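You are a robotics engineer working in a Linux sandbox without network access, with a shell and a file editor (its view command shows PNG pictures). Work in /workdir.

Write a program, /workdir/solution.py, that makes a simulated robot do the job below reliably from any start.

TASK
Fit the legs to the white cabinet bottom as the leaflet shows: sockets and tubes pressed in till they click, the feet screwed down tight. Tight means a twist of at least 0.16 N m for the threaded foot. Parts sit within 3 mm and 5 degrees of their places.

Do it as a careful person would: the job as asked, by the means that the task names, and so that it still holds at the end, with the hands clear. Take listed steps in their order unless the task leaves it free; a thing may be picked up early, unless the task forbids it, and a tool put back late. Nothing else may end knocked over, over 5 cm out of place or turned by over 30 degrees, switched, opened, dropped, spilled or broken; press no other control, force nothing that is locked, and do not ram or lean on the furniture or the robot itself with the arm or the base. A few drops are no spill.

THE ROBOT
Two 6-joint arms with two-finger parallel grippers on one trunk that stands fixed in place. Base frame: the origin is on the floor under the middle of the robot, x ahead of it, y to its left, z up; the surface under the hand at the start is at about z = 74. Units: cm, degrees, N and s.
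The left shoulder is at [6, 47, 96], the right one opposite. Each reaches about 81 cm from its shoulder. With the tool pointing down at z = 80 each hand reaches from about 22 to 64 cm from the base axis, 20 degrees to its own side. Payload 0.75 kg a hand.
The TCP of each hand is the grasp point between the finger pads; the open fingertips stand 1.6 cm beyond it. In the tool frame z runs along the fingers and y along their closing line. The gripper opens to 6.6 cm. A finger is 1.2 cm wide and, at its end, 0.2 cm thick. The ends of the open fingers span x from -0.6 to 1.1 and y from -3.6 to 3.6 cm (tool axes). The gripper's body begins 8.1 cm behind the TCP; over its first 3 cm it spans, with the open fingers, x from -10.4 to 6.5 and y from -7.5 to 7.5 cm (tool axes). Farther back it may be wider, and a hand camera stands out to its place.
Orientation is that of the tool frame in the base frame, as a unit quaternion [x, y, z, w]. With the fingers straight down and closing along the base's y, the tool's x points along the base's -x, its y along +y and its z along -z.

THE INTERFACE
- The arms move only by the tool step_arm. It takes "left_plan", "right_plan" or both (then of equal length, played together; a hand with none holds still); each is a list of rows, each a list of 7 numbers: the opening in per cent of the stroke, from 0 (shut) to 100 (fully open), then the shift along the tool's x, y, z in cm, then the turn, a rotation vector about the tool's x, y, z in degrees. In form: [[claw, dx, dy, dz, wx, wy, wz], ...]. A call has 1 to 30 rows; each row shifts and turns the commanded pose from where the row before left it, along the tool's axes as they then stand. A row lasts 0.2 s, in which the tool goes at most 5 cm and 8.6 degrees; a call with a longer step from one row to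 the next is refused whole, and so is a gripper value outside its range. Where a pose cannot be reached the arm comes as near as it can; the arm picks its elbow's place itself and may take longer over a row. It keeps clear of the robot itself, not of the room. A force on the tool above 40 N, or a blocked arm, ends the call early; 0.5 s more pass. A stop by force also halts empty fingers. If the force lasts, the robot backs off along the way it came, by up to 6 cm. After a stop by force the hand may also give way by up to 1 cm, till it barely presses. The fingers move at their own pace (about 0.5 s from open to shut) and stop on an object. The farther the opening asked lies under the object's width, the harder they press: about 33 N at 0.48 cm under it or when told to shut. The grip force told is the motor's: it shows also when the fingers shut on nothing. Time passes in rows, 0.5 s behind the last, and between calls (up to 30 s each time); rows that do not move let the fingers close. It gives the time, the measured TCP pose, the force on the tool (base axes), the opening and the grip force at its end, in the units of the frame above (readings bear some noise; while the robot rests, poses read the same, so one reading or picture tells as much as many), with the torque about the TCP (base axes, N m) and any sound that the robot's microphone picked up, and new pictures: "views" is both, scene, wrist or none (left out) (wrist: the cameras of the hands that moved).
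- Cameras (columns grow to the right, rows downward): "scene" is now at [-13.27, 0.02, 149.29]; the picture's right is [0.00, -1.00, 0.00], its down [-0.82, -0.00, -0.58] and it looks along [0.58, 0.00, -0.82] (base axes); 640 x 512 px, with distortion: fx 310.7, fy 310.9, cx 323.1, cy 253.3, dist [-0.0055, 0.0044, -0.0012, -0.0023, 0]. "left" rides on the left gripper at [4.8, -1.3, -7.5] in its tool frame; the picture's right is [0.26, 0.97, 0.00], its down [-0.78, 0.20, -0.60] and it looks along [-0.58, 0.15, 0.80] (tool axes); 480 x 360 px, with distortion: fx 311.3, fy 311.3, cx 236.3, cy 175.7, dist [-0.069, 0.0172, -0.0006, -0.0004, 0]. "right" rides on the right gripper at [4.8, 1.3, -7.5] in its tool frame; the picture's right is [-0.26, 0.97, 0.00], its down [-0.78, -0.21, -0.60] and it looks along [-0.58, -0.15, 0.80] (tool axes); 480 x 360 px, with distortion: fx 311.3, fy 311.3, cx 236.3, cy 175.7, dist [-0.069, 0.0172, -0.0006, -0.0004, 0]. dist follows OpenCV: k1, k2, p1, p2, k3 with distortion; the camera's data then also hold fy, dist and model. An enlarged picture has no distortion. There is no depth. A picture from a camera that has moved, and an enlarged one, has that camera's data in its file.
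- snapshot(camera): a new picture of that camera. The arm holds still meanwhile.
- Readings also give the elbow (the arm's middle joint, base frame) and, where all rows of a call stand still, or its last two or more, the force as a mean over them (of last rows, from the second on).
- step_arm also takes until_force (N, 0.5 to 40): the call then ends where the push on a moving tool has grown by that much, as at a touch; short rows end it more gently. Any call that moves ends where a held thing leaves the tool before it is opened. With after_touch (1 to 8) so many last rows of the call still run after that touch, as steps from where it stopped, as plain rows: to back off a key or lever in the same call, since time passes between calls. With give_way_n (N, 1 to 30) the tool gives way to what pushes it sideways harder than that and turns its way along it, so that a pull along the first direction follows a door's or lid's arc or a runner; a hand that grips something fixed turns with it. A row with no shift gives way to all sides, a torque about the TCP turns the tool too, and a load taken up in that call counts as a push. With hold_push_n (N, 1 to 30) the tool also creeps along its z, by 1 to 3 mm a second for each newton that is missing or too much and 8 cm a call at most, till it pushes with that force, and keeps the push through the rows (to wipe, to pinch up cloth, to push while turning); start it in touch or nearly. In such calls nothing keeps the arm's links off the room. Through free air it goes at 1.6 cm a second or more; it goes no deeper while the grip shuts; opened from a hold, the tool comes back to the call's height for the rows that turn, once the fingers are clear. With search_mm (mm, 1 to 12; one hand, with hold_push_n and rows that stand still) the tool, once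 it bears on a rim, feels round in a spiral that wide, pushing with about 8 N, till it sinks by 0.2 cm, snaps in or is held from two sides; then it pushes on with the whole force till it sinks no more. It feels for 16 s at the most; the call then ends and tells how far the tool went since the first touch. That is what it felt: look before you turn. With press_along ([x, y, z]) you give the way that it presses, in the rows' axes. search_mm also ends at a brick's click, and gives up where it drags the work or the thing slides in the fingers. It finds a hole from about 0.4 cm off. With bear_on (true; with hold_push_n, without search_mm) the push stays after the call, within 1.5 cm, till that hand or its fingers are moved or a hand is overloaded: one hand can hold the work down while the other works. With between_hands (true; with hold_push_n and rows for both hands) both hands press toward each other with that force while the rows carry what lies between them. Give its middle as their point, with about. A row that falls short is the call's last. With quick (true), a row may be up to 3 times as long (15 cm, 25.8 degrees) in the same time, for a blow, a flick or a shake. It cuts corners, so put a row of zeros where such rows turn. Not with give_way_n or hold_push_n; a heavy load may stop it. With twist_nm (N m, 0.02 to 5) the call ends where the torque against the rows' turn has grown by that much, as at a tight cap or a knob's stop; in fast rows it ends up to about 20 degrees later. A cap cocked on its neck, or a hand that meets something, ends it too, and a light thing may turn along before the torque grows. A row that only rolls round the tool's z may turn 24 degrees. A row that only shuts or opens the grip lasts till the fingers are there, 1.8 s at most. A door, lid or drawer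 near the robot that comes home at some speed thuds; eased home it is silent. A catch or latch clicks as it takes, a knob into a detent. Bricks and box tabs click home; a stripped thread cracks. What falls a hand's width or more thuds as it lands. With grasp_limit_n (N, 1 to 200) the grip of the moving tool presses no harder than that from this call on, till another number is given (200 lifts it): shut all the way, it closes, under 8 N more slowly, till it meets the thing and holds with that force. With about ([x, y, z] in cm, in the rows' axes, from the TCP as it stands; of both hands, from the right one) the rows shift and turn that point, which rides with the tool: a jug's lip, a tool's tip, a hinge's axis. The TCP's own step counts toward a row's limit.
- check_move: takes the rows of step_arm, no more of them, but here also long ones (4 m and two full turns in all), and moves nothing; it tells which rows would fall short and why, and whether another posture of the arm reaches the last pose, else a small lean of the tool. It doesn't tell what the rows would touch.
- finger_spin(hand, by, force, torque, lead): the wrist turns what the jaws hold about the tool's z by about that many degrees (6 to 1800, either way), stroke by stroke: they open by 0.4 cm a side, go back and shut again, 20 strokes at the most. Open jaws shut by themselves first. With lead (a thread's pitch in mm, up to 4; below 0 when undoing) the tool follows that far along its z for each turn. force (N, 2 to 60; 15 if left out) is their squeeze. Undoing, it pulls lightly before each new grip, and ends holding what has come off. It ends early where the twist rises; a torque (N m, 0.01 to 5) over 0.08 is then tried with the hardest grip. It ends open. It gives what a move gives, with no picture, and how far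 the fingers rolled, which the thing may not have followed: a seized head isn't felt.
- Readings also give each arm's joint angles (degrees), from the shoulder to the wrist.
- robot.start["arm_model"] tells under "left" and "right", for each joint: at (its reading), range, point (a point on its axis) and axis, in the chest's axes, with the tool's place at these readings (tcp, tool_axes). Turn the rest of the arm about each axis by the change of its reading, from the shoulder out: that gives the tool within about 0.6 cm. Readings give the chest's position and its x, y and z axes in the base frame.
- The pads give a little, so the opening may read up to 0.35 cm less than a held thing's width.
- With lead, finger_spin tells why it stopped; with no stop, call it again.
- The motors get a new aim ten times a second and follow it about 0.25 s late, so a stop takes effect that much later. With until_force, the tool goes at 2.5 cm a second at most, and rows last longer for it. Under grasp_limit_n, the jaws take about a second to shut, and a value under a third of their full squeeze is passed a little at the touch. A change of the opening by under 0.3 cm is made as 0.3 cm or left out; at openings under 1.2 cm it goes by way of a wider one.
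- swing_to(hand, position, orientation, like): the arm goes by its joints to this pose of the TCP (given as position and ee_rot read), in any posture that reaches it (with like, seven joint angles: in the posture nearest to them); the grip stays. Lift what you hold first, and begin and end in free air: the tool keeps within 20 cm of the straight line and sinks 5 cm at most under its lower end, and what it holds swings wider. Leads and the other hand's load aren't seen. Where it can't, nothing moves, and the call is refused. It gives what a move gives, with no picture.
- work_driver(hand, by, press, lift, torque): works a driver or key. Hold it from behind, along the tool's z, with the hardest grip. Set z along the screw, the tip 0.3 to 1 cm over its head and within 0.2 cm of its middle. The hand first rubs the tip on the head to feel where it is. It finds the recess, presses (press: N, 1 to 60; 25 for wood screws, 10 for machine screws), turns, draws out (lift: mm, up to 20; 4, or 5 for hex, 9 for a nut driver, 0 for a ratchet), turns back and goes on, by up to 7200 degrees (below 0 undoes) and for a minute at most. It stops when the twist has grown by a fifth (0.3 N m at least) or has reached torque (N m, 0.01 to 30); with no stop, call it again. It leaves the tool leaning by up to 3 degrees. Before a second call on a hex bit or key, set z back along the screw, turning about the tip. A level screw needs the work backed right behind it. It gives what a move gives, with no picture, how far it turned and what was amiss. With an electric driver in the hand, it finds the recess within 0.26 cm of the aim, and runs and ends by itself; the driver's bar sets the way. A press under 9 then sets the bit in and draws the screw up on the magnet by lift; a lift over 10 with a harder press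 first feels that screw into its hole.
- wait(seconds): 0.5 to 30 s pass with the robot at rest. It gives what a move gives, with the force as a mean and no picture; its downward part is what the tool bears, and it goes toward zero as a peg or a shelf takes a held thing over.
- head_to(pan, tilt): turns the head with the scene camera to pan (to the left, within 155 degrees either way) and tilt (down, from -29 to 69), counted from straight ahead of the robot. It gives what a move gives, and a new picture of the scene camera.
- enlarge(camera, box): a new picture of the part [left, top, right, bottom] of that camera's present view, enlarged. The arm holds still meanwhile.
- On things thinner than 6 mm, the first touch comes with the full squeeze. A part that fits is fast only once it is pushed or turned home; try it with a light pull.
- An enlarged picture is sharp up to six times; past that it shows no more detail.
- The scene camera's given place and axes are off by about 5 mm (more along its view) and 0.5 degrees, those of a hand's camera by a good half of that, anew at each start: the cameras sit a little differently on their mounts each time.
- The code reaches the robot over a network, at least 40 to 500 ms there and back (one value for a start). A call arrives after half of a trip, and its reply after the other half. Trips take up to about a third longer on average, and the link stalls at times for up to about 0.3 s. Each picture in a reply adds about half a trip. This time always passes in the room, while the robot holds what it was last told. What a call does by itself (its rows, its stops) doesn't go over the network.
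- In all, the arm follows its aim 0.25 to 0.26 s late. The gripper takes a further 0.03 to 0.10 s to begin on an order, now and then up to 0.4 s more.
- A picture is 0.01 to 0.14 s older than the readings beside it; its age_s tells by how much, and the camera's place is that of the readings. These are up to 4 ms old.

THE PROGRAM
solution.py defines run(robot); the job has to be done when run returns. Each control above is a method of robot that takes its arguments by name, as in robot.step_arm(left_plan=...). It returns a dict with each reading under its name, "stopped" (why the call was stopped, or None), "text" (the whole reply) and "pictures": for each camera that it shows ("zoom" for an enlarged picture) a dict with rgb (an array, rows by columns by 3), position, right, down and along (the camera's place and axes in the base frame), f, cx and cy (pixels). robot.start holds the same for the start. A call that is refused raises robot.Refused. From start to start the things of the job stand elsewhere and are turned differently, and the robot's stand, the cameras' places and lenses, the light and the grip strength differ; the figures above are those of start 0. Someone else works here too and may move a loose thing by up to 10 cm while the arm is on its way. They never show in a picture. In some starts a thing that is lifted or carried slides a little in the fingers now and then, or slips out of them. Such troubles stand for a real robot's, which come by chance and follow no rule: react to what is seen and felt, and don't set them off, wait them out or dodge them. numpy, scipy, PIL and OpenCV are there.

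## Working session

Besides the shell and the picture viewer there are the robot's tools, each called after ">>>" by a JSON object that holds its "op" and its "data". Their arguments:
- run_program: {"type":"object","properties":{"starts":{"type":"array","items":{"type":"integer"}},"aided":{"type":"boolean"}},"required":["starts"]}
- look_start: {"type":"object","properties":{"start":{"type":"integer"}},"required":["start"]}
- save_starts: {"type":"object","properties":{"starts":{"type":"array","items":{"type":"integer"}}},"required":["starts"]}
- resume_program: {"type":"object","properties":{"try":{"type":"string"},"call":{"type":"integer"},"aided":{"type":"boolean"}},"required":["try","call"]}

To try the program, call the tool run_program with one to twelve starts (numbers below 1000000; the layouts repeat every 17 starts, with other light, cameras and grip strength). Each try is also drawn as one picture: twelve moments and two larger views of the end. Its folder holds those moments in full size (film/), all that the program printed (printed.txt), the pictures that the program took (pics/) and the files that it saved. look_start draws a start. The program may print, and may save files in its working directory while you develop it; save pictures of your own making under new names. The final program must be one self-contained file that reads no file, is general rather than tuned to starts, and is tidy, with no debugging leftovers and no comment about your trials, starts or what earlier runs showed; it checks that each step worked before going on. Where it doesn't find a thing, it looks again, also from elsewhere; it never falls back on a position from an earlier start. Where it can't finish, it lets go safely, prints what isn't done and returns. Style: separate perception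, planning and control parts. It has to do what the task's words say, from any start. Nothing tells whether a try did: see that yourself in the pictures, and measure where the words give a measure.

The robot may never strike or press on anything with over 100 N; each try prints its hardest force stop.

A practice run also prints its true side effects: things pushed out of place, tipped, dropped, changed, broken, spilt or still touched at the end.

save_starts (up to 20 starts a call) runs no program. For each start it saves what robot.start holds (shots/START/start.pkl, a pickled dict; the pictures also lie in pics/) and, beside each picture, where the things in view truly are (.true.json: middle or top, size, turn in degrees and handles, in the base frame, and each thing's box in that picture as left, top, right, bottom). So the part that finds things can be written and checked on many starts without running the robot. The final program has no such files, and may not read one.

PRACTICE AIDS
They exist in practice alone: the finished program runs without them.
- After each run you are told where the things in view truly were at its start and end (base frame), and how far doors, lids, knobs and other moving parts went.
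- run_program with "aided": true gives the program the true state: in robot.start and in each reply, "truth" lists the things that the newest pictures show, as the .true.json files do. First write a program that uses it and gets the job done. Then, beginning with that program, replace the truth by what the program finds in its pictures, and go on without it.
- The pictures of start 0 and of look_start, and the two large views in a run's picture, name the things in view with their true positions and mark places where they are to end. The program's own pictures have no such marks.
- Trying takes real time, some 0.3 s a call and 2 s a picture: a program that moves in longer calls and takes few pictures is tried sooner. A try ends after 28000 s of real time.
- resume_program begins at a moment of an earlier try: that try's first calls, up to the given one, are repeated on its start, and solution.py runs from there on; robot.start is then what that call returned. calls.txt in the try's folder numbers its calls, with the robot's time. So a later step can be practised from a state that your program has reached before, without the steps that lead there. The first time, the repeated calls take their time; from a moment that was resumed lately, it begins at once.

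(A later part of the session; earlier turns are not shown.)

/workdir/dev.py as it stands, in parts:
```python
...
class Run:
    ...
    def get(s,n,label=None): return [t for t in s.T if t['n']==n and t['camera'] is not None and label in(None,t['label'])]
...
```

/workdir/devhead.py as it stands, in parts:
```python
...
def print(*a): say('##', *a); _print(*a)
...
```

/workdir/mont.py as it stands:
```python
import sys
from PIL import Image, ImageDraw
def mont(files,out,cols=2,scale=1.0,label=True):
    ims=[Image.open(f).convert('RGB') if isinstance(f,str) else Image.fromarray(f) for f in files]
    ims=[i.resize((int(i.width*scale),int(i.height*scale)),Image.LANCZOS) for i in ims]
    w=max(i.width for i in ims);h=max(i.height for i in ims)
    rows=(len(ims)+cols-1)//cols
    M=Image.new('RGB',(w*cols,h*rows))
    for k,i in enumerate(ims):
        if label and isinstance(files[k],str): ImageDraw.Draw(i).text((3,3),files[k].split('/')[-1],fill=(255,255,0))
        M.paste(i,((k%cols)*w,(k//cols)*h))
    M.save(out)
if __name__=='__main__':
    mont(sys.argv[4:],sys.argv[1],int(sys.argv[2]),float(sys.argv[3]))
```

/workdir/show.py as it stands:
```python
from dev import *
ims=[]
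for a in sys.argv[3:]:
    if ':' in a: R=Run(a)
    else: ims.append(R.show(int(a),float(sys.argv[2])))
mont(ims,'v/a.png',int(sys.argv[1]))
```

```bash
cd /workdir; awk '$1>=540 && $1<=640' runs/032_start102/dev.txt | cut -c1-170; python3 show.py 3 1 32:102 574 583 592 >/dev/null 2>&1; cat > x7.py <<'EOF'
from dev import *
R=Run('32:102')
for n in range(574,593):
    name,kw,r=R.L[n]
    h='left' if 'left_plan' in kw or kw.get('hand')=='left' else 'right'
    print(n,name,h,len(kw.get(h+'_plan',[])),r.get('time'),r.get(h+'_position'),r.get(h+'_force'),r.get(h+'_finger_gap'),r.get(h+'_joint angles'))
EOF
python3 x7.py
```

```text
 541    954 ## foot 1 is fast
 546    960    slab 1.85 moved [ 0.02 -0.04  0.02 -0.07 -0.17  0.22]
 546    960 foot at [ 42.09 -24.61  76.7 ] tilt 0 to (-9.0, -7.8) by right cost 1.9
 548    967    part 0.59 at [ 42.07 -24.61  76.83] tilt 3 off [-0.02 -0.    0.13]
 548    967    pick cost 1.8 lean 3 roll [0. 0. 0.] opening 6.6
 550    971    at grasp [ 0.04  0.02  0.04  0.06 -0.04  0.24] F [2.6 0.4 4.1]
 553    974    held 0.62 gap 4.85 moved [-0.07 -0.01  0.21  2.18 -9.49  0.36]
 556    980    held 0.62 gap 4.85 moved [ 0.   -0.    0.01 -0.02  0.72  0.01]
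 556    980    panel 0.77 moved [ 0.01 -0.01 -0.07 -0.11 -0.09  0.19]
 556    980    place (-9.0, -7.8) cost 0.3
 559    984    held 0.60 gap 4.85 moved [-0.    0.   -0.    0.1  -0.56  0.03]
 559    984    panel 0.73 moved [ 0.02 -0.01  0.02 -0.    0.   -0.05]
 560    985      down [-0.03  0.05  2.09] bias [ 0.02 -0.03  0.05]
 561    986      down [ 0.06 -0.02  1.97] bias [-0.02 -0.02 -0.06]
 562    986      down [0.11 0.02 1.91] bias [-0.09 -0.04 -0.18]
 563    988      down [0.03 0.   1.82] bias [-0.1  -0.04 -0.22]
 564    989      down [-0.14 -0.02  1.4 ] bias [-0.02 -0.03 -0.08]
 564    989    near [-0.14 -0.02  1.4 ]
 565    990    probe [0.01 0.06 1.24] F [-2.1 -2.   8.4]
 565    990    in [0.01 0.06 1.24] F [-2.1 -2.   8.4]
 566    991    panel 0.75 moved [-0.01 -0.01 -0.   -0.    0.   -0.02]
 574   1007    panel 0.72 moved [ 0.    0.04  0.04  0.07  0.14 -0.05]
 574   1007    height 0.68 miss [-0.02 -0.01  1.19] tilt 1.0 upright True
 578   1024    turn 0-61 miss [-0.02 -0.05 -0.45  0.21  0.23 -0.02] torque [0.03 0.12 0.1 ] F [ 9.7  8.4 -4.9] gap 4.9
 578   1024    stroke 305 total 305
 583   1036    panel 0.72 moved [-0.05 -0.05  0.03  0.01  0.04 -0.19]
 583   1036    height 0.68 miss [-0.02  0.    0.84] tilt 0.8 upright True
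 587   1052    turn 0-61 miss [ 0.31 -0.45 -0.38 -0.16  0.13 -0.31] torque [ 0.29 -0.14  0.07] F [ 9.9  6.4 -6.4] gap 4.85
 587   1052    stroke 305 total 610
 592   1064    panel 0.28 moved [ 0.44 -0.29  0.09  0.04  0.08  4.27]
 592   1064 ## the panel is not where it was seen
 599   1076    slab 1.83 moved [-1.88 -2.83 -0.02  0.04 -0.09 16.63]
 604   1090    panel 0.73 moved [ 0.   -0.03  0.01  0.06  0.05  0.  ]
 604   1090    height 0.71 miss [-0.01 -0.06 -0.04] tilt 0.5 upright True
 606   1094    at grasp [ 0.01  0.04  0.05  0.19  0.18 -0.15] F [0.1 2.8 4.5]
 607   1095    goal [ 2.   -1.47 -0.02 -0.06 -0.05 -8.  ]
 608   1096    slide [-0.23  0.34 -0.    0.12 -0.08  2.84] F [4.6 9.2 2. ]
 610   1098    panel 0.66 moved [-0.01  0.01 -0.    0.03 -0.07  1.52]
 611   1100    slide [-0.47  0.46 -0.01  0.25 -0.14  3.08] F [ 4.3 11.5 -3.9]
 613   1102    panel 0.68 moved [ 0.01 -0.02  0.01  0.06 -0.03  2.44]
 613   1102    goal [ 1.41 -1.02 -0.05 -0.16  0.06 -5.39]
 614   1103    slide [-0.41  0.37 -0.01  0.03  0.1   3.43] F [ 4.7 11.6 -2.3]
 616   1105    panel 0.67 moved [ 0.03 -0.02 -0.   -0.15 -0.02  1.05]
 625   1118    slab 1.86 moved [ 0.07 -0.02 -0.02 -0.    0.08 -0.48]
 629   1130    panel 0.74 moved [-0.02 -0.03  0.01  0.03  0.08  0.02]
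 629   1130    height 0.66 miss [-0.01 -0.02  0.52] tilt 1.1 upright True
 633   1146    turn 0-58 miss [-0.03 -0.16 -0.16  0.02  0.01  0.2 ] torque [-0.21  0.01  0.05] F [14.4 11.4 -1.6] gap 4.9
 634   1148    turn 58-61 miss [-0.04 -0.09 -0.17 -0.28  0.11  0.15] torque [ 0.16 -0.28  0.08] F [-13.  -12.1  -3.9] gap 4.9
 634   1148    stroke 305 total 305
 639   1161    panel 0.73 moved [-0.01 -0.03 -0.02  0.01 -0.   -0.11]
 639   1161    height 0.68 miss [-0.    0.    0.13] tilt 0.7 upright True
574 step_arm right 1 1006.8 [47.37, -9.27, 90.03] [3.3, 2.7, -0.4] 6.54 [41.8, 48.5, 0.0, 44.2, 1.5, 88.4, -150.9]
575 step_arm right 5 1008.9 [47.6, -9.28, 87.02] [2.6, 1.7, 3.9] 6.54 [41.7, 49.8, 0.0, 47.6, 1.4, 83.6, -151.1]
576 step_arm right 6 1011.8 [47.53, -9.32, 86.68] [-8.6, -5.4, 1.6] 4.9 [41.7, 49.8, 0.0, 48.1, 1.5, 83.2, -151.1]
577 step_arm right 30 1018.4 [47.83, -9.25, 86.49] [12.2, 10.1, 7.4] 4.9 [41.4, 51.0, 0.0, 46.3, 2.0, 84.0, 21.7]
578 step_arm right 22 1023.6 [47.62, -9.48, 86.36] [9.7, 8.4, -4.9] 4.9 [41.4, 49.6, 0.0, 49.1, 1.9, 82.1, 153.6]
579 step_arm right 3 1025.1 [47.62, -9.46, 86.43] [5.5, 3.3, -4.1] 6.6 [41.4, 49.6, 0.0, 49.1, 1.8, 82.2, 154.1]
580 step_arm right 30 1031.7 [47.64, -9.1, 87.84] [16.5, 14.7, 0.1] 6.6 [41.9, 49.8, 0.0, 46.0, 1.3, 85.1, -73.4]
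581 step_arm right 10 1034.3 [47.47, -9.2, 87.94] [13.3, 12.0, 0.7] 6.6 [41.9, 49.1, 0.0, 47.2, 1.4, 84.6, -151.0]
582 swing_to right 0 1035.2 [47.47, -9.21, 87.89] [2.3, 2.9, 0.0] 6.6 [41.8, 49.0, 0.0, 47.3, 1.4, 84.5, -151.1]
583 step_arm right 1 1036.0 [47.47, -9.21, 87.9] [2.5, 1.5, -0.7] 6.6 [41.8, 49.0, 0.0, 47.3, 1.4, 84.5, -151.1]
584 step_arm right 2 1037.5 [47.3, -9.25, 86.8] [2.4, 2.4, 3.2] 6.6 [41.8, 49.3, 0.0, 49.0, 1.6, 82.8, -150.6]
585 step_arm right 6 1040.6 [47.37, -9.36, 86.59] [4.4, 4.1, 6.8] 4.85 [41.7, 49.3, 0.0, 49.2, 1.6, 82.5, -150.4]
586 step_arm right 30 1047.2 [48.37, -9.73, 86.22] [13.5, 8.6, 6.4] 4.85 [40.9, 51.3, 0.0, 46.3, 1.3, 83.7, 28.3]
587 step_arm right 21 1052.0 [47.91, -9.92, 86.1] [9.9, 6.4, -6.4] 4.85 [40.9, 49.7, 0.0, 49.5, 1.6, 81.9, 153.7]
588 step_arm right 3 1053.5 [47.61, -9.6, 86.44] [2.6, 2.1, -3.8] 6.6 [41.3, 49.0, 0.0, 50.2, 1.7, 81.4, 154.1]
589 step_arm right 30 1060.1 [47.57, -9.03, 87.48] [16.3, 14.0, 0.3] 6.6 [41.9, 49.7, 0.0, 46.8, 1.5, 84.3, -73.3]
590 step_arm right 10 1062.7 [47.4, -9.2, 87.56] [11.3, 10.2, -0.5] 6.6 [41.8, 49.1, 0.0, 47.9, 1.6, 83.9, -150.8]
591 swing_to right 0 1063.6 [47.4, -9.23, 87.51] [4.6, 3.9, -0.8] 6.6 [41.8, 49.0, 0.0, 48.0, 1.6, 83.8, -151.0]
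592 step_arm right 1 1064.4 [47.4, -9.23, 87.52] [3.7, 3.2, 0.1] 6.6 [41.8, 49.0, 0.0, 48.0, 1.6, 83.8, -151.0]
```

View /workdir/v/a.png

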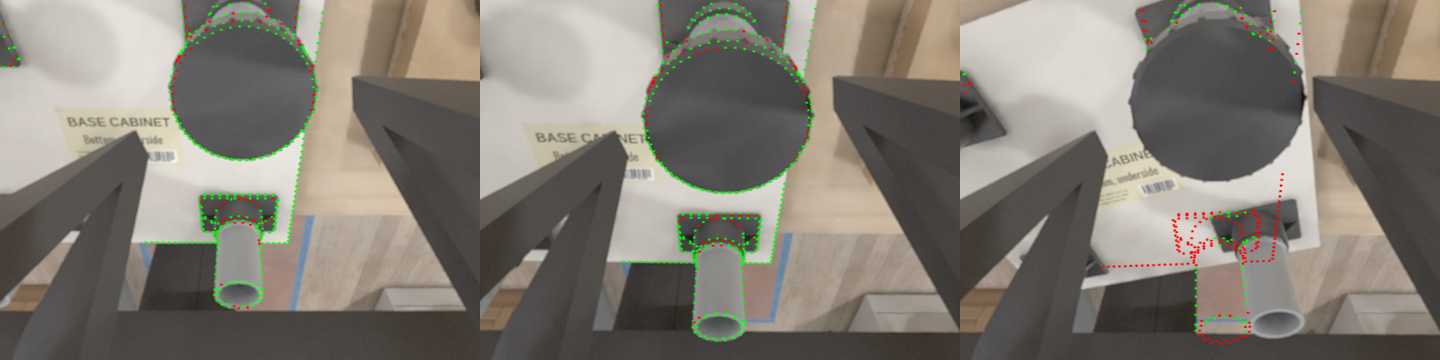

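>>> {"op": "run_program", "data": {"starts": [111,113,115,118], "aided": false}}

```text
start 111: the program ran to its end; ended at 1935 s after 876 calls; force stops 0; side effects: none; picture: runs/033_start111/film.png
truly, at the start (base frame, cm): drilled cabinet bottom middle [46.0, -10.0, 74.9], turned -90.0 degrees; leg socket middle [34.9, 34.9, 76.0], turned 178.0 degrees; leg socket middle [45.5, 15.9, 77.4], turned -90.0 degrees; leg socket middle [46.0, 35.0, 75.8], turned 79.0 degrees; leg socket middle [33.8, 11.6, 77.4], turned -44.0 degrees; leg tube middle [54.5, 25.5, 78.9], turned -90.0 degrees; leg tube middle [54.5, -36.5, 78.9], turned -90.0 degrees; leg tube middle [56.1, 8.1, 75.8], turned -17.0 degrees; leg tube middle [51.4, -54.0, 75.8], turned -2.0 degrees; threaded foot middle [53.3, -27.6, 75.8], turned -168.0 degrees; threaded foot middle [34.1, -54.1, 75.8], turned -103.0 degrees; threaded foot middle [40.3, -53.2, 75.8], turned -166.0 degrees; threaded foot middle [38.1, -28.4, 75.8], turned 72.0 degrees; foot board middle [46.0, -41.0, 75.3], turned -90.0 degrees; socket board middle [46.0, 21.0, 75.3], turned -90.0 degrees
truly, at the end (base frame, cm): drilled cabinet bottom middle [43.9, -9.4, 74.9], turned -87.0 degrees; leg socket middle [52.1, -18.1, 76.6], turned 92.0 degrees; leg socket middle [35.7, -0.8, 76.6], turned 92.0 degrees; leg socket middle [36.5, -18.8, 76.6], turned 93.0 degrees; leg socket middle [51.3, -0.1, 76.6], turned 93.0 degrees; leg tube middle [51.3, -0.1, 80.3], turned -28.0 degrees; leg tube middle [35.7, -0.8, 80.3], turned -43.0 degrees; leg tube middle [36.5, -18.8, 80.3], turned 99.0 degrees; leg tube middle [52.1, -18.1, 80.3], turned -53.0 degrees; threaded foot middle [51.3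, -0.1, 84.3], turned 114.0 degrees; threaded foot middle [36.5, -18.8, 84.3], turned 21.0 degrees; threaded foot middle [35.7, -0.8, 84.3], turned 8.0 degrees; threaded foot middle [52.1, -18.1, 84.3], turned 36.0 degrees; foot board middle [46.0, -41.0, 75.3], turned -90.0 degrees
socket 1 is fast
socket 2 is fast
socket 3 is fast
socket 4 is fast
tube 1 is fast
tube 2 is fast
tube 3 is fast
tube 4 is fast
foot 1 is fast
foot 2 is fast
foot 3 is fast
foot 4 is fast
all four legs are fitted
real 6507 sim 1934.0

start 113: the program ran to its end; ended at 1800 s after 878 calls; force stops 0; side effects: none; picture: runs/033_start113/film.png
truly, at the start (base frame, cm): drilled cabinet bottom middle [46.0, 0.0, 74.9], turned -90.0 degrees; leg socket middle [43.9, 37.2, 77.4], turned -88.0 degrees; leg socket middle [44.2, 17.5, 75.8], turned 90.0 degrees; leg socket middle [50.5, 46.1, 75.8], turned 3.0 degrees; leg socket middle [31.6, 19.0, 75.8], turned -11.0 degrees; leg tube middle [52.9, 36.8, 78.9], turned -88.0 degrees; leg tube middle [48.2, -43.9, 75.8], turned 178.0 degrees; leg tube middle [53.1, 27.8, 78.9], turned -88.0 degrees; leg tube middle [58.4, -43.5, 75.8], turned 170.0 degrees; threaded foot middle [52.3, -18.3, 75.8], turned -40.0 degrees; threaded foot middle [45.5, -36.1, 76.6], turned -90.0 degrees; threaded foot middle [41.6, -18.2, 75.8], turned 16.0 degrees; threaded foot middle [35.6, -43.8, 75.5], turned -150.0 degrees; foot board middle [46.0, -31.0, 75.3], turned -90.0 degrees; socket board middle [44.5, 32.1, 75.3], turned -88.0 degrees
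truly, at the end (base frame, cm): drilled cabinet bottom middle [44.0, -0.4, 74.9], turned -92.0 degrees; leg socket middle [36.5, 8.9, 76.6], turned 87.0 degrees; leg socket middle [35.8, -9.1, 76.6], turned -92.0 degrees; leg socket middle [52.1, 8.3, 76.6], turned -92.0 degrees; leg socket middle [51.4, -9.7, 76.6], turned -92.0 degrees; leg tube middle [52.1, 8.3, 80.3], turned -126.0 degrees; leg tube middle [35.8, -9.1, 80.3], turned 117.0 degrees; leg tube middle [51.4, -9.7, 80.3], turned -33.0 degrees; leg tube middle [36.5, 8.9, 80.3], turned -162.0 degrees; threaded foot middle [52.1, 8.3, 84.3], turned -74.0 degrees; threaded foot middle [51.4, -9.7, 84.3], turned -67.0 degrees; threaded foot middle [35.8, -9.1, 84.3], turned -68.0 degrees; threaded foot middle [36.5, 8.9, 84.3], turned 15.0 degrees; socket board middle [44.5, 32.2, 75.3], turned -89.0 degrees; foot board middle [46.0, -31.0, 75.3], turned -90.0 degrees
socket 1 is fast
socket 2 is fast
socket 3 is fast
socket 4 is fast
tube 1 is fast
tube 2 is fast
tube 3 is fast
tube 4 is fast
foot 1 is fast
foot 2 is fast
foot 3 is fast
foot 4 is fast
all four legs are fitted
real 6028 sim 1798.9

start 115: the program ran to its end; ended at 1625 s after 823 calls; force stops 0; side effects: none; picture: runs/033_start115/film.png
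truly, at the start (base frame, cm): drilled cabinet bottom middle [45.4, 11.1, 74.9], turned -91.0 degrees; leg socket middle [37.5, 56.3, 75.8], turned -145.0 degrees; leg socket middle [49.4, 28.0, 77.0], turned 131.0 degrees; leg socket middle [33.6, 28.5, 76.0], turned -163.0 degrees; leg socket middle [36.9, 37.2, 77.4], turned -91.0 degrees; leg tube middle [54.5, 46.5, 78.9], turned -91.0 degrees; leg tube middle [52.6, -15.6, 78.9], turned -86.0 degrees; leg tube middle [59.4, 30.1, 75.8], turned -146.0 degrees; leg tube middle [53.3, -24.5, 78.9], turned -86.0 degrees; threaded foot middle [40.5, -34.3, 75.5], turned 147.0 degrees; threaded foot middle [44.4, -25.8, 76.6], turned -86.0 degrees; threaded foot middle [35.1, -16.3, 76.6], turned -86.0 degrees; threaded foot middle [46.2, -8.6, 75.8], turned 164.0 degrees; foot board middle [44.5, -20.7, 75.3], turned -86.0 degrees; socket board middle [45.9, 42.1, 75.3], turned -91.0 degrees; leaflet middle [73.0, 2.7, 87.3], turned -82.0 degrees
truly, at the end (base frame, cm): drilled cabinet bottom middle [43.8, 11.1, 74.9], turned -92.0 degrees; leg socket middle [52.0, 19.8, 76.6], turned 88.0 degrees; leg socket middle [51.2, 1.8, 76.6], turned -92.0 degrees; leg socket middle [35.6, 2.4, 76.6], turned 87.0 degrees; leg socket middle [36.4, 20.4, 76.6], turned -92.0 degrees; leg tube middle [51.2, 1.8, 80.3], turned 172.0 degrees; leg tube middle [52.0, 19.8, 80.3], turned -93.0 degrees; leg tube middle [36.4, 20.4, 80.3], turned -133.0 degrees; leg tube middle [35.6, 2.4, 80.3], turned -63.0 degrees; threaded foot middle [52.0, 19.8, 84.3], turned -4.0 degrees; threaded foot middle [35.6, 2.4, 84.3], turned 19.0 degrees; threaded foot middle [36.4, 20.4, 84.3], turned -140.0 degrees; threaded foot middle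 [51.2, 1.8, 84.3], turned 153.0 degrees; socket board middle [45.9, 42.2, 75.3], turned -91.0 degrees
socket 1 is fast
socket 2 is fast
socket 3 is fast
socket 4 is fast
tube 1 is fast
tube 2 is fast
tube 3 is fast
tube 4 is fast
foot 1 is fast
foot 2 is fast
foot 3 is fast
foot 4 is fast
all four legs are fitted
real 5508 sim 1624.0

start 118: the program ran to its end; ended at 1265 s after 628 calls; force stops 1, the hardest at 40 N; side effects: legs tube0 on the floor; legs tube1 on the floor; legs tube2 on the floor; legs tube3 on the floor; legs foot3 on the floor; picture: runs/033_start118/film.png
truly, at the start (base frame, cm): drilled cabinet bottom middle [50.5, 5.3, 74.9], turned 177.0 degrees; leg socket middle [57.6, 48.2, 76.0], turned -166.0 degrees; leg socket middle [47.5, 27.6, 77.4], turned -76.0 degrees; leg socket middle [31.5, 43.4, 75.8], turned -87.0 degrees; leg socket middle [61.3, 22.5, 75.8], turned -149.0 degrees; leg tube middle [54.0, 39.0, 78.9], turned -76.0 degrees; leg tube middle [44.5, -11.8, 75.8], turned 78.0 degrees; leg tube middle [42.2, 44.8, 75.8], turned -4.0 degrees; leg tube middle [57.0, -29.0, 78.9], turned -91.0 degrees; threaded foot middle [48.4, -37.0, 75.5], turned 20.0 degrees; threaded foot middle [57.6, -19.6, 76.6], turned -152.0 degrees; threaded foot middle [39.7, -19.0, 76.6], turned -91.0 degrees; threaded foot middle [40.9, -37.2, 75.8], turned 136.0 degrees; foot board middle [48.6, -24.3, 75.3], turned -91.0 degrees; socket board middle [46.8, 32.6, 75.3], turned -76.0 degrees
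truly, at the end (base frame, cm): drilled cabinet bottom middle [30.9, 33.4, 10.5], turned 99.0 degrees; leg socket middle [22.0, 40.9, 7.9], turned 98.0 degrees; leg socket middle [40.1, 25.6, 9.8], turned 99.0 degrees; leg socket middle [24.8, 23.2, 8.8], turned -80.0 degrees; leg socket middle [37.3, 43.4, 8.8], turned 99.0 degrees; leg tube middle [25.0, 23.0, 5.0], turned 26.0 degrees; leg tube middle [22.2, 40.8, 4.1], turned -72.0 degrees; threaded foot middle [48.4, -37.0, 75.5], turned 20.0 degrees; threaded foot middle [57.6, -19.6, 76.6], turned -152.0 degrees; threaded foot middle [39.7, -19.0, 76.6], turned -91.0 degrees; socket board middle [46.8, 32.7, 75.3], turned -76.0 degrees
socket 1 is fast
socket 2 is fast
socket 3 is fast
socket 4 is fast
tube 1 is fast
tube 2 is fast
tube 3 is fast
tube 4 is fast
the panel is not where it was seen
the panel is not where it was seen
the panel is not where it was seen
the panel is not where it was seen
the panel is not where it was seen
the panel is not where it was seen
the panel is not where it was seen
the panel is not where it was seen
the panel is not where it was seen
not done: 4 x foot not fitted, the cabinet bottom is not back in its place
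real 4056 sim 1263.9
```

```bash
cd /workdir; ls runs | tail -8; cat runs/033_start118/printed.txt | tail -30; wc runs/033_start118/dev.txt; tail -120 runs/033_start118/dev.txt | cut -c1-220
```

```text
032_start102
032_start105
032_start106
032_start110
033_start111
033_start113
033_start115
033_start118
socket 1 is fast
socket 2 is fast
socket 3 is fast
socket 4 is fast
tube 1 is fast
tube 2 is fast
tube 3 is fast
tube 4 is fast
the panel is not where it was seen
the panel is not where it was seen
the panel is not where it was seen
the panel is not where it was seen
the panel is not where it was seen
the panel is not where it was seen
the panel is not where it was seen
the panel is not where it was seen
the panel is not where it was seen
not done: 4 x foot not fitted, the cabinet bottom is not back in its place
real 4056 sim 1263.9
  369  4389 24430 runs/033_start118/dev.txt
 385    731    press 6 [0.17 0.24 7.39] F [ 1.5  4.7 13.4]
 386    732    press 12 [0.15 0.24 7.37] F [ 3.5  8.5 19.1]
 387    734    ! snap None
 387    734    press 17 [0.13 0.2  7.28] F [ 3.7  6.4 24.3]
 388    735 ## tube 3 is fast
 396    746    slab 1.85 moved [ 0.01 -0.06  0.04  0.04 -0.03  0.09]
 396    746 tube at [42.87 44.15 75.93] tilt 89 to (9.0, -7.8) by left cost 16.6
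 398    765    part 0.71 at [42.94 44.21 75.83] tilt 92 off [ 0.08  0.06 -0.1 ]
 398    765    pick cost 20.2 lean 35 roll [ 0.11  1.5  -0.  ] opening 4.2
 403    777    straddle [ 0.13  0.09  0.14 -0.02 -0.3   0.03]
 404    779    rolled [ 0.15  1.79  0.06 -0.01 -0.23 -0.21] wanted [ 0.11  1.5  -0.  ]
 409    790    part 0.70 at [43.08 45.78 75.76] tilt 92 off [ 0.03  0.07 -0.07]
 409    790    pick cost 18.2 lean 35 roll [ 0.  0. -0.] opening 4.2
 411    794    at grasp [ 0.25  0.02  0.1  -0.2  -0.58  0.16] F [14.9  2.1 -0.5]
 414    798    held 0.72 gap 3.29 moved [-0.17  0.02  0.11  0.01 -0.6   0.03]
 414    798    place [34. 44. 74.] cost 9.2
 417    806    held 0.70 gap 3.29 moved [ 0.   -0.01  0.    0.02  0.05  0.09]
 419    809    put [ 0.19  0.16 -0.01  0.13 -0.37  0.18] F [-9.1 -2.5  7.2]
 427    817    slab 1.86 moved [-0.  0.  0.  0.  0. -0.]
 427    817 tube at [34.25 44.15 78.  ] tilt 0 to (9.0, -7.8) by left cost 0.0
 429    834    part 0.65 at [34.28 44.17 77.95] tilt 0 off [ 0.03  0.02 -0.06]
 429    834    pick cost 0.2 lean 0 roll [0. 0. 0.] opening 5.2
 431    837    at grasp [ 0.11 -0.14  0.14 -0.18 -0.32 -0.22] F [ 3.3 -0.8  5. ]
 434    841    held 0.63 gap 3.26 moved [ 0.19  0.02  0.05 -0.08  0.23  0.  ]
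 438    849    held 0.63 gap 3.26 moved [ 0.01 -0.01 -0.    0.07  0.09 -0.  ]
 438    849    panel 0.72 moved [-0.02 -0.03  0.01  0.04  0.1   0.04]
 438    849    place (9.0, -7.8) cost 0.0
 441    853    held 0.58 gap 3.26 moved [ 0.32 -0.22 -0.09  1.44  1.98 -0.08]
 441    853    panel 0.74 moved [ 0.01  0.03 -0.01  0.04 -0.05 -0.01]
 442    856      down [-0.11 -0.04  2.9 ] bias [0.07 0.03 0.05]
 443    857      down [0.18 0.04 2.76] bias [-0.04  0.   -0.08]
 444    858      down [0.07 0.09 2.4 ] bias [-0.08 -0.05  0.02]
 445    859      down [-0.07  0.06  2.3 ] bias [-0.05 -0.09  0.02]
 445    859    near [-0.07  0.06  2.3 ]
 446    860    probe [ 0.02 -0.03  2.18] F [ 0.3  1.3 21.4]
 449    863    held 0.66 gap 3.26 moved [-0.31  0.22  0.08 -1.43 -1.9  -0.09]
 449    863    panel 0.73 moved [ 0.02 -0.    0.   -0.    0.01  0.03]
 450    866      down [-0.02 -0.03  2.72] bias [-0.03 -0.07 -0.03]
 451    867      down [ 0.  -0.1  2.5] bias [-0.03 -0.01 -0.06]
 452    868      down [-0.03 -0.05  2.35] bias [-0.01  0.02 -0.05]
 452    868    near [-0.03 -0.05  2.35]
 453    869    probe [ 0.01 -0.05  1.55] F [ 2.  -2.4  4.1]
 454    870    in [ 0.01 -0.08  0.1 ] F [ 0.1 -1.9  8.7]
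 455    871    panel 0.73 moved [-0.03 -0.01 -0.02 -0.04 -0.02  0.03]
 456    873    press 6 [ 0.03 -0.39  7.66] F [ 0.9 -1.6 13.1]
 457    874    press 12 [ 0.03 -0.37  7.64] F [ 1.9 -2.9 19.9]
 458    875    press 17 [ 0.02 -0.37  7.63] F [ 1.3 -1.3 23.1]
 459    876    ! snap None
 459    876    press 21 [ 0.01 -0.37  7.55] F [ 4.7 -6.2 28. ]
 460    877 ## tube 4 is fast
 468    887    slab 1.86 moved [ 0.01 -0.01  0.02 -0.03 -0.04 -0.09]
 471    907    panel 0.77 moved [-0.01 -0.   -0.    0.    0.02  0.03]
 471    907    height 0.73 miss [-0.04 -0.02 -0.08] tilt 0.6 upright True
 473    910    at grasp [-0.01  0.    0.12 -0.05 -0.06 -0.  ] F [ 2.3 -3.2  3.7]
 474    912    goal [-2.   -4.49  0.   -0.   -0.02 -0.03]
 475    913    slide [ 0.72  0.97 -0.    0.77 -0.45 -0.1 ] F [-10.2  15.2   1.2]
 477    915    panel 0.71 moved [-0.03 -0.06  0.01 -0.03 -0.03 -0.45]
 478    917    slide [ 0.98  1.24 -0.04  1.14 -0.75 -0.16] F [-10.3  17.9   0.9]
 480    919    panel 0.71 moved [-0.08 -0.1  -0.01  0.03 -0.01 -0.99]
 480    919    goal [-0.55 -1.06  0.01 -0.01  0.02  1.09]
 481    921    slide [ 0.53  0.56 -0.02  0.48 -0.35 -0.53] F [-11.6  17.6   0.9]
 483    923    panel 0.72 moved [-0.05 -0.04 -0.01  0.12  0.   -0.27]
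 492    937    slab 1.80 moved [ 0.03 -0.    0.04 -0.13  0.02  0.05]
 492    937 foot at [ 40.91 -37.78  75.88] tilt 52 to (-9.0, 7.8) by right cost 1.9
 495    953    part 0.56 at [ 41.02 -37.87  75.95] tilt 54 off [ 0.1  -0.09  0.06]
 495    953    pick cost 2.0 lean 44 roll [0. 0. 0.] opening 6.6
 497    958    at grasp [ 0.09 -0.    0.08 -0.3  -0.75  0.28] F [ 3.7 -1.7  3.1]
 500    962    held 0.64 gap 4.85 moved [-0.14 -0.02  0.15  0.67 -0.4  -0.3 ]
 503    969    held 0.66 gap 4.85 moved [-0.01 -0.01  0.01  0.2  -0.29 -0.09]
 503    969    panel 0.84 moved [-0.08 -0.   -0.01 -0.05  0.05  0.01]
 503    969    place (-9.0, 7.8) cost 0.3
 506    972    held 0.71 gap 4.85 moved [ 0.    0.   -0.   -0.05  0.07  0.02]
 506    972    panel 0.78 moved [ 0.02 -0.01  0.02 -0.02  0.08 -0.02]
 507    974      down [-0.02 -0.09  2.05] bias [0.01 0.05 0.08]
 508    975      down [ 0.03 -0.1   1.63] bias [-0.    0.11  0.15]
 508    975    near [ 0.03 -0.1   1.63]
 509    976    probe [0.06 0.12 1.13] F [1.8 0.1 6. ]
 509    976    in [0.06 0.12 1.13] F [1.8 0.1 6. ]
 510    977    panel 0.78 moved [0.   0.15 0.   0.04 0.   0.12]
 518    992    panel 0.75 moved [ 0.12  0.03 -0.01  0.01 -0.14  0.16]
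 518    992    height 0.64 miss [-0.    0.02  1.23] tilt 1.1 upright True
 522   1010    turn 0-59 miss [-0.11 -0.15 -0.27  0.02  0.23  0.15] torque [ 0.1  -0.16  0.01] F [-0.5 -0.5 -8.4] gap 4.88
 522   1010    stroke 295 total 295
 527   1022    panel 0.74 moved [-0.14 -0.15  0.01 -0.01 -0.   -0.38]
 527   1022    height 0.72 miss [0.   0.03 0.86] tilt 1.0 upright True
 531   1038    ! None stopped in row 14 (right hand): the force on the tool passed its limit at 40 N (the readings are from after the stop); the commanded pose is now the measured one
 531   1038    turn 0-59 miss [ 1.11 -0.38  2.12  1.75 -1.67 50.04] torque [-0.14  0.07 -0.02] F [-1.9 -0.3  1.8] gap 4.29
 531   1038    stroke 245 total 540
 532   1039    ! thud, thud, thud, thud None
 536   1049    panel 0.11 moved [-1.46 -0.27  0.02 -0.06 -0.    1.2 ]
 536   1049 ## the panel is not where it was seen
 542   1062    slab 0.21 moved [ 0.26 -0.21  0.    0.02  0.02  2.75]
 546   1075    panel 0.10 moved [ 0.57 -0.94 -0.08 -0.06 -0.26 -4.18]
 546   1075 ## the panel is not where it was seen
 552   1087    slab 0.21 moved [ 0.26 -0.12  0.    0.02  0.02  2.77]
 556   1100    panel 0.09 moved [ 0.66  0.03 -0.05  0.09 -0.05 -1.02]
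 556   1100 ## the panel is not where it was seen
 562   1111    slab 0.21 moved [ 0.26 -0.53  0.    0.02  0.02  2.8 ]
 565   1111    slab 0.21 moved [ 0.26 -0.2   0.    0.02  0.02  2.73]
 569   1127    panel 0.11 moved [ 0.67 -1.02 -0.06 -0.   -0.12 -4.09]
 569   1127 ## the panel is not where it was seen
 575   1139    slab 0.21 moved [0.26 0.18 0.   0.02 0.02 2.74]
 579   1152    panel 0.10 moved [ 0.63 -1.07 -0.09  0.19 -0.19 -3.97]
 579   1152 ## the panel is not where it was seen
 585   1163    slab 0.21 moved [ 0.26 -0.17  0.    0.02  0.02  2.77]
 589   1176    panel 0.08 moved [-0.6  -0.9   0.25 -0.08  0.27 -3.45]
 589   1176 ## the panel is not where it was seen
 595   1187    slab 0.21 moved [ 0.25 -0.36  0.    0.02  0.02  2.69]
 598   1187    slab 0.21 moved [ 0.26 -0.24  0.    0.02  0.02  2.7 ]
 602   1204    panel 0.09 moved [ 0.66  0.77 -0.08  0.16 -0.09  1.48]
 602   1204 ## the panel is not where it was seen
 608   1216    slab 0.20 moved [ 0.26 -0.13  0.    0.02  0.02  2.78]
 612   1228    panel 0.10 moved [ 0.69 -1.15  0.01  0.06 -0.08 -4.16]
 612   1228 ## the panel is not where it was seen
 618   1240    slab 0.21 moved [ 0.26 -0.16  0.    0.02  0.02  2.78]
 622   1253    panel 0.10 moved [ 0.52 -1.05 -0.06 -0.09 -0.1  -3.92]
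 622   1253 ## the panel is not where it was seen
 628   1264    slab 0.21 moved [ 0.26 -0.24  0.    0.02  0.02  2.68]
 628   1264 ## not done: 4 x foot not fitted, the cabinet bottom is not back in its place
 628   1264 ## real 4056 sim 1263.9
```

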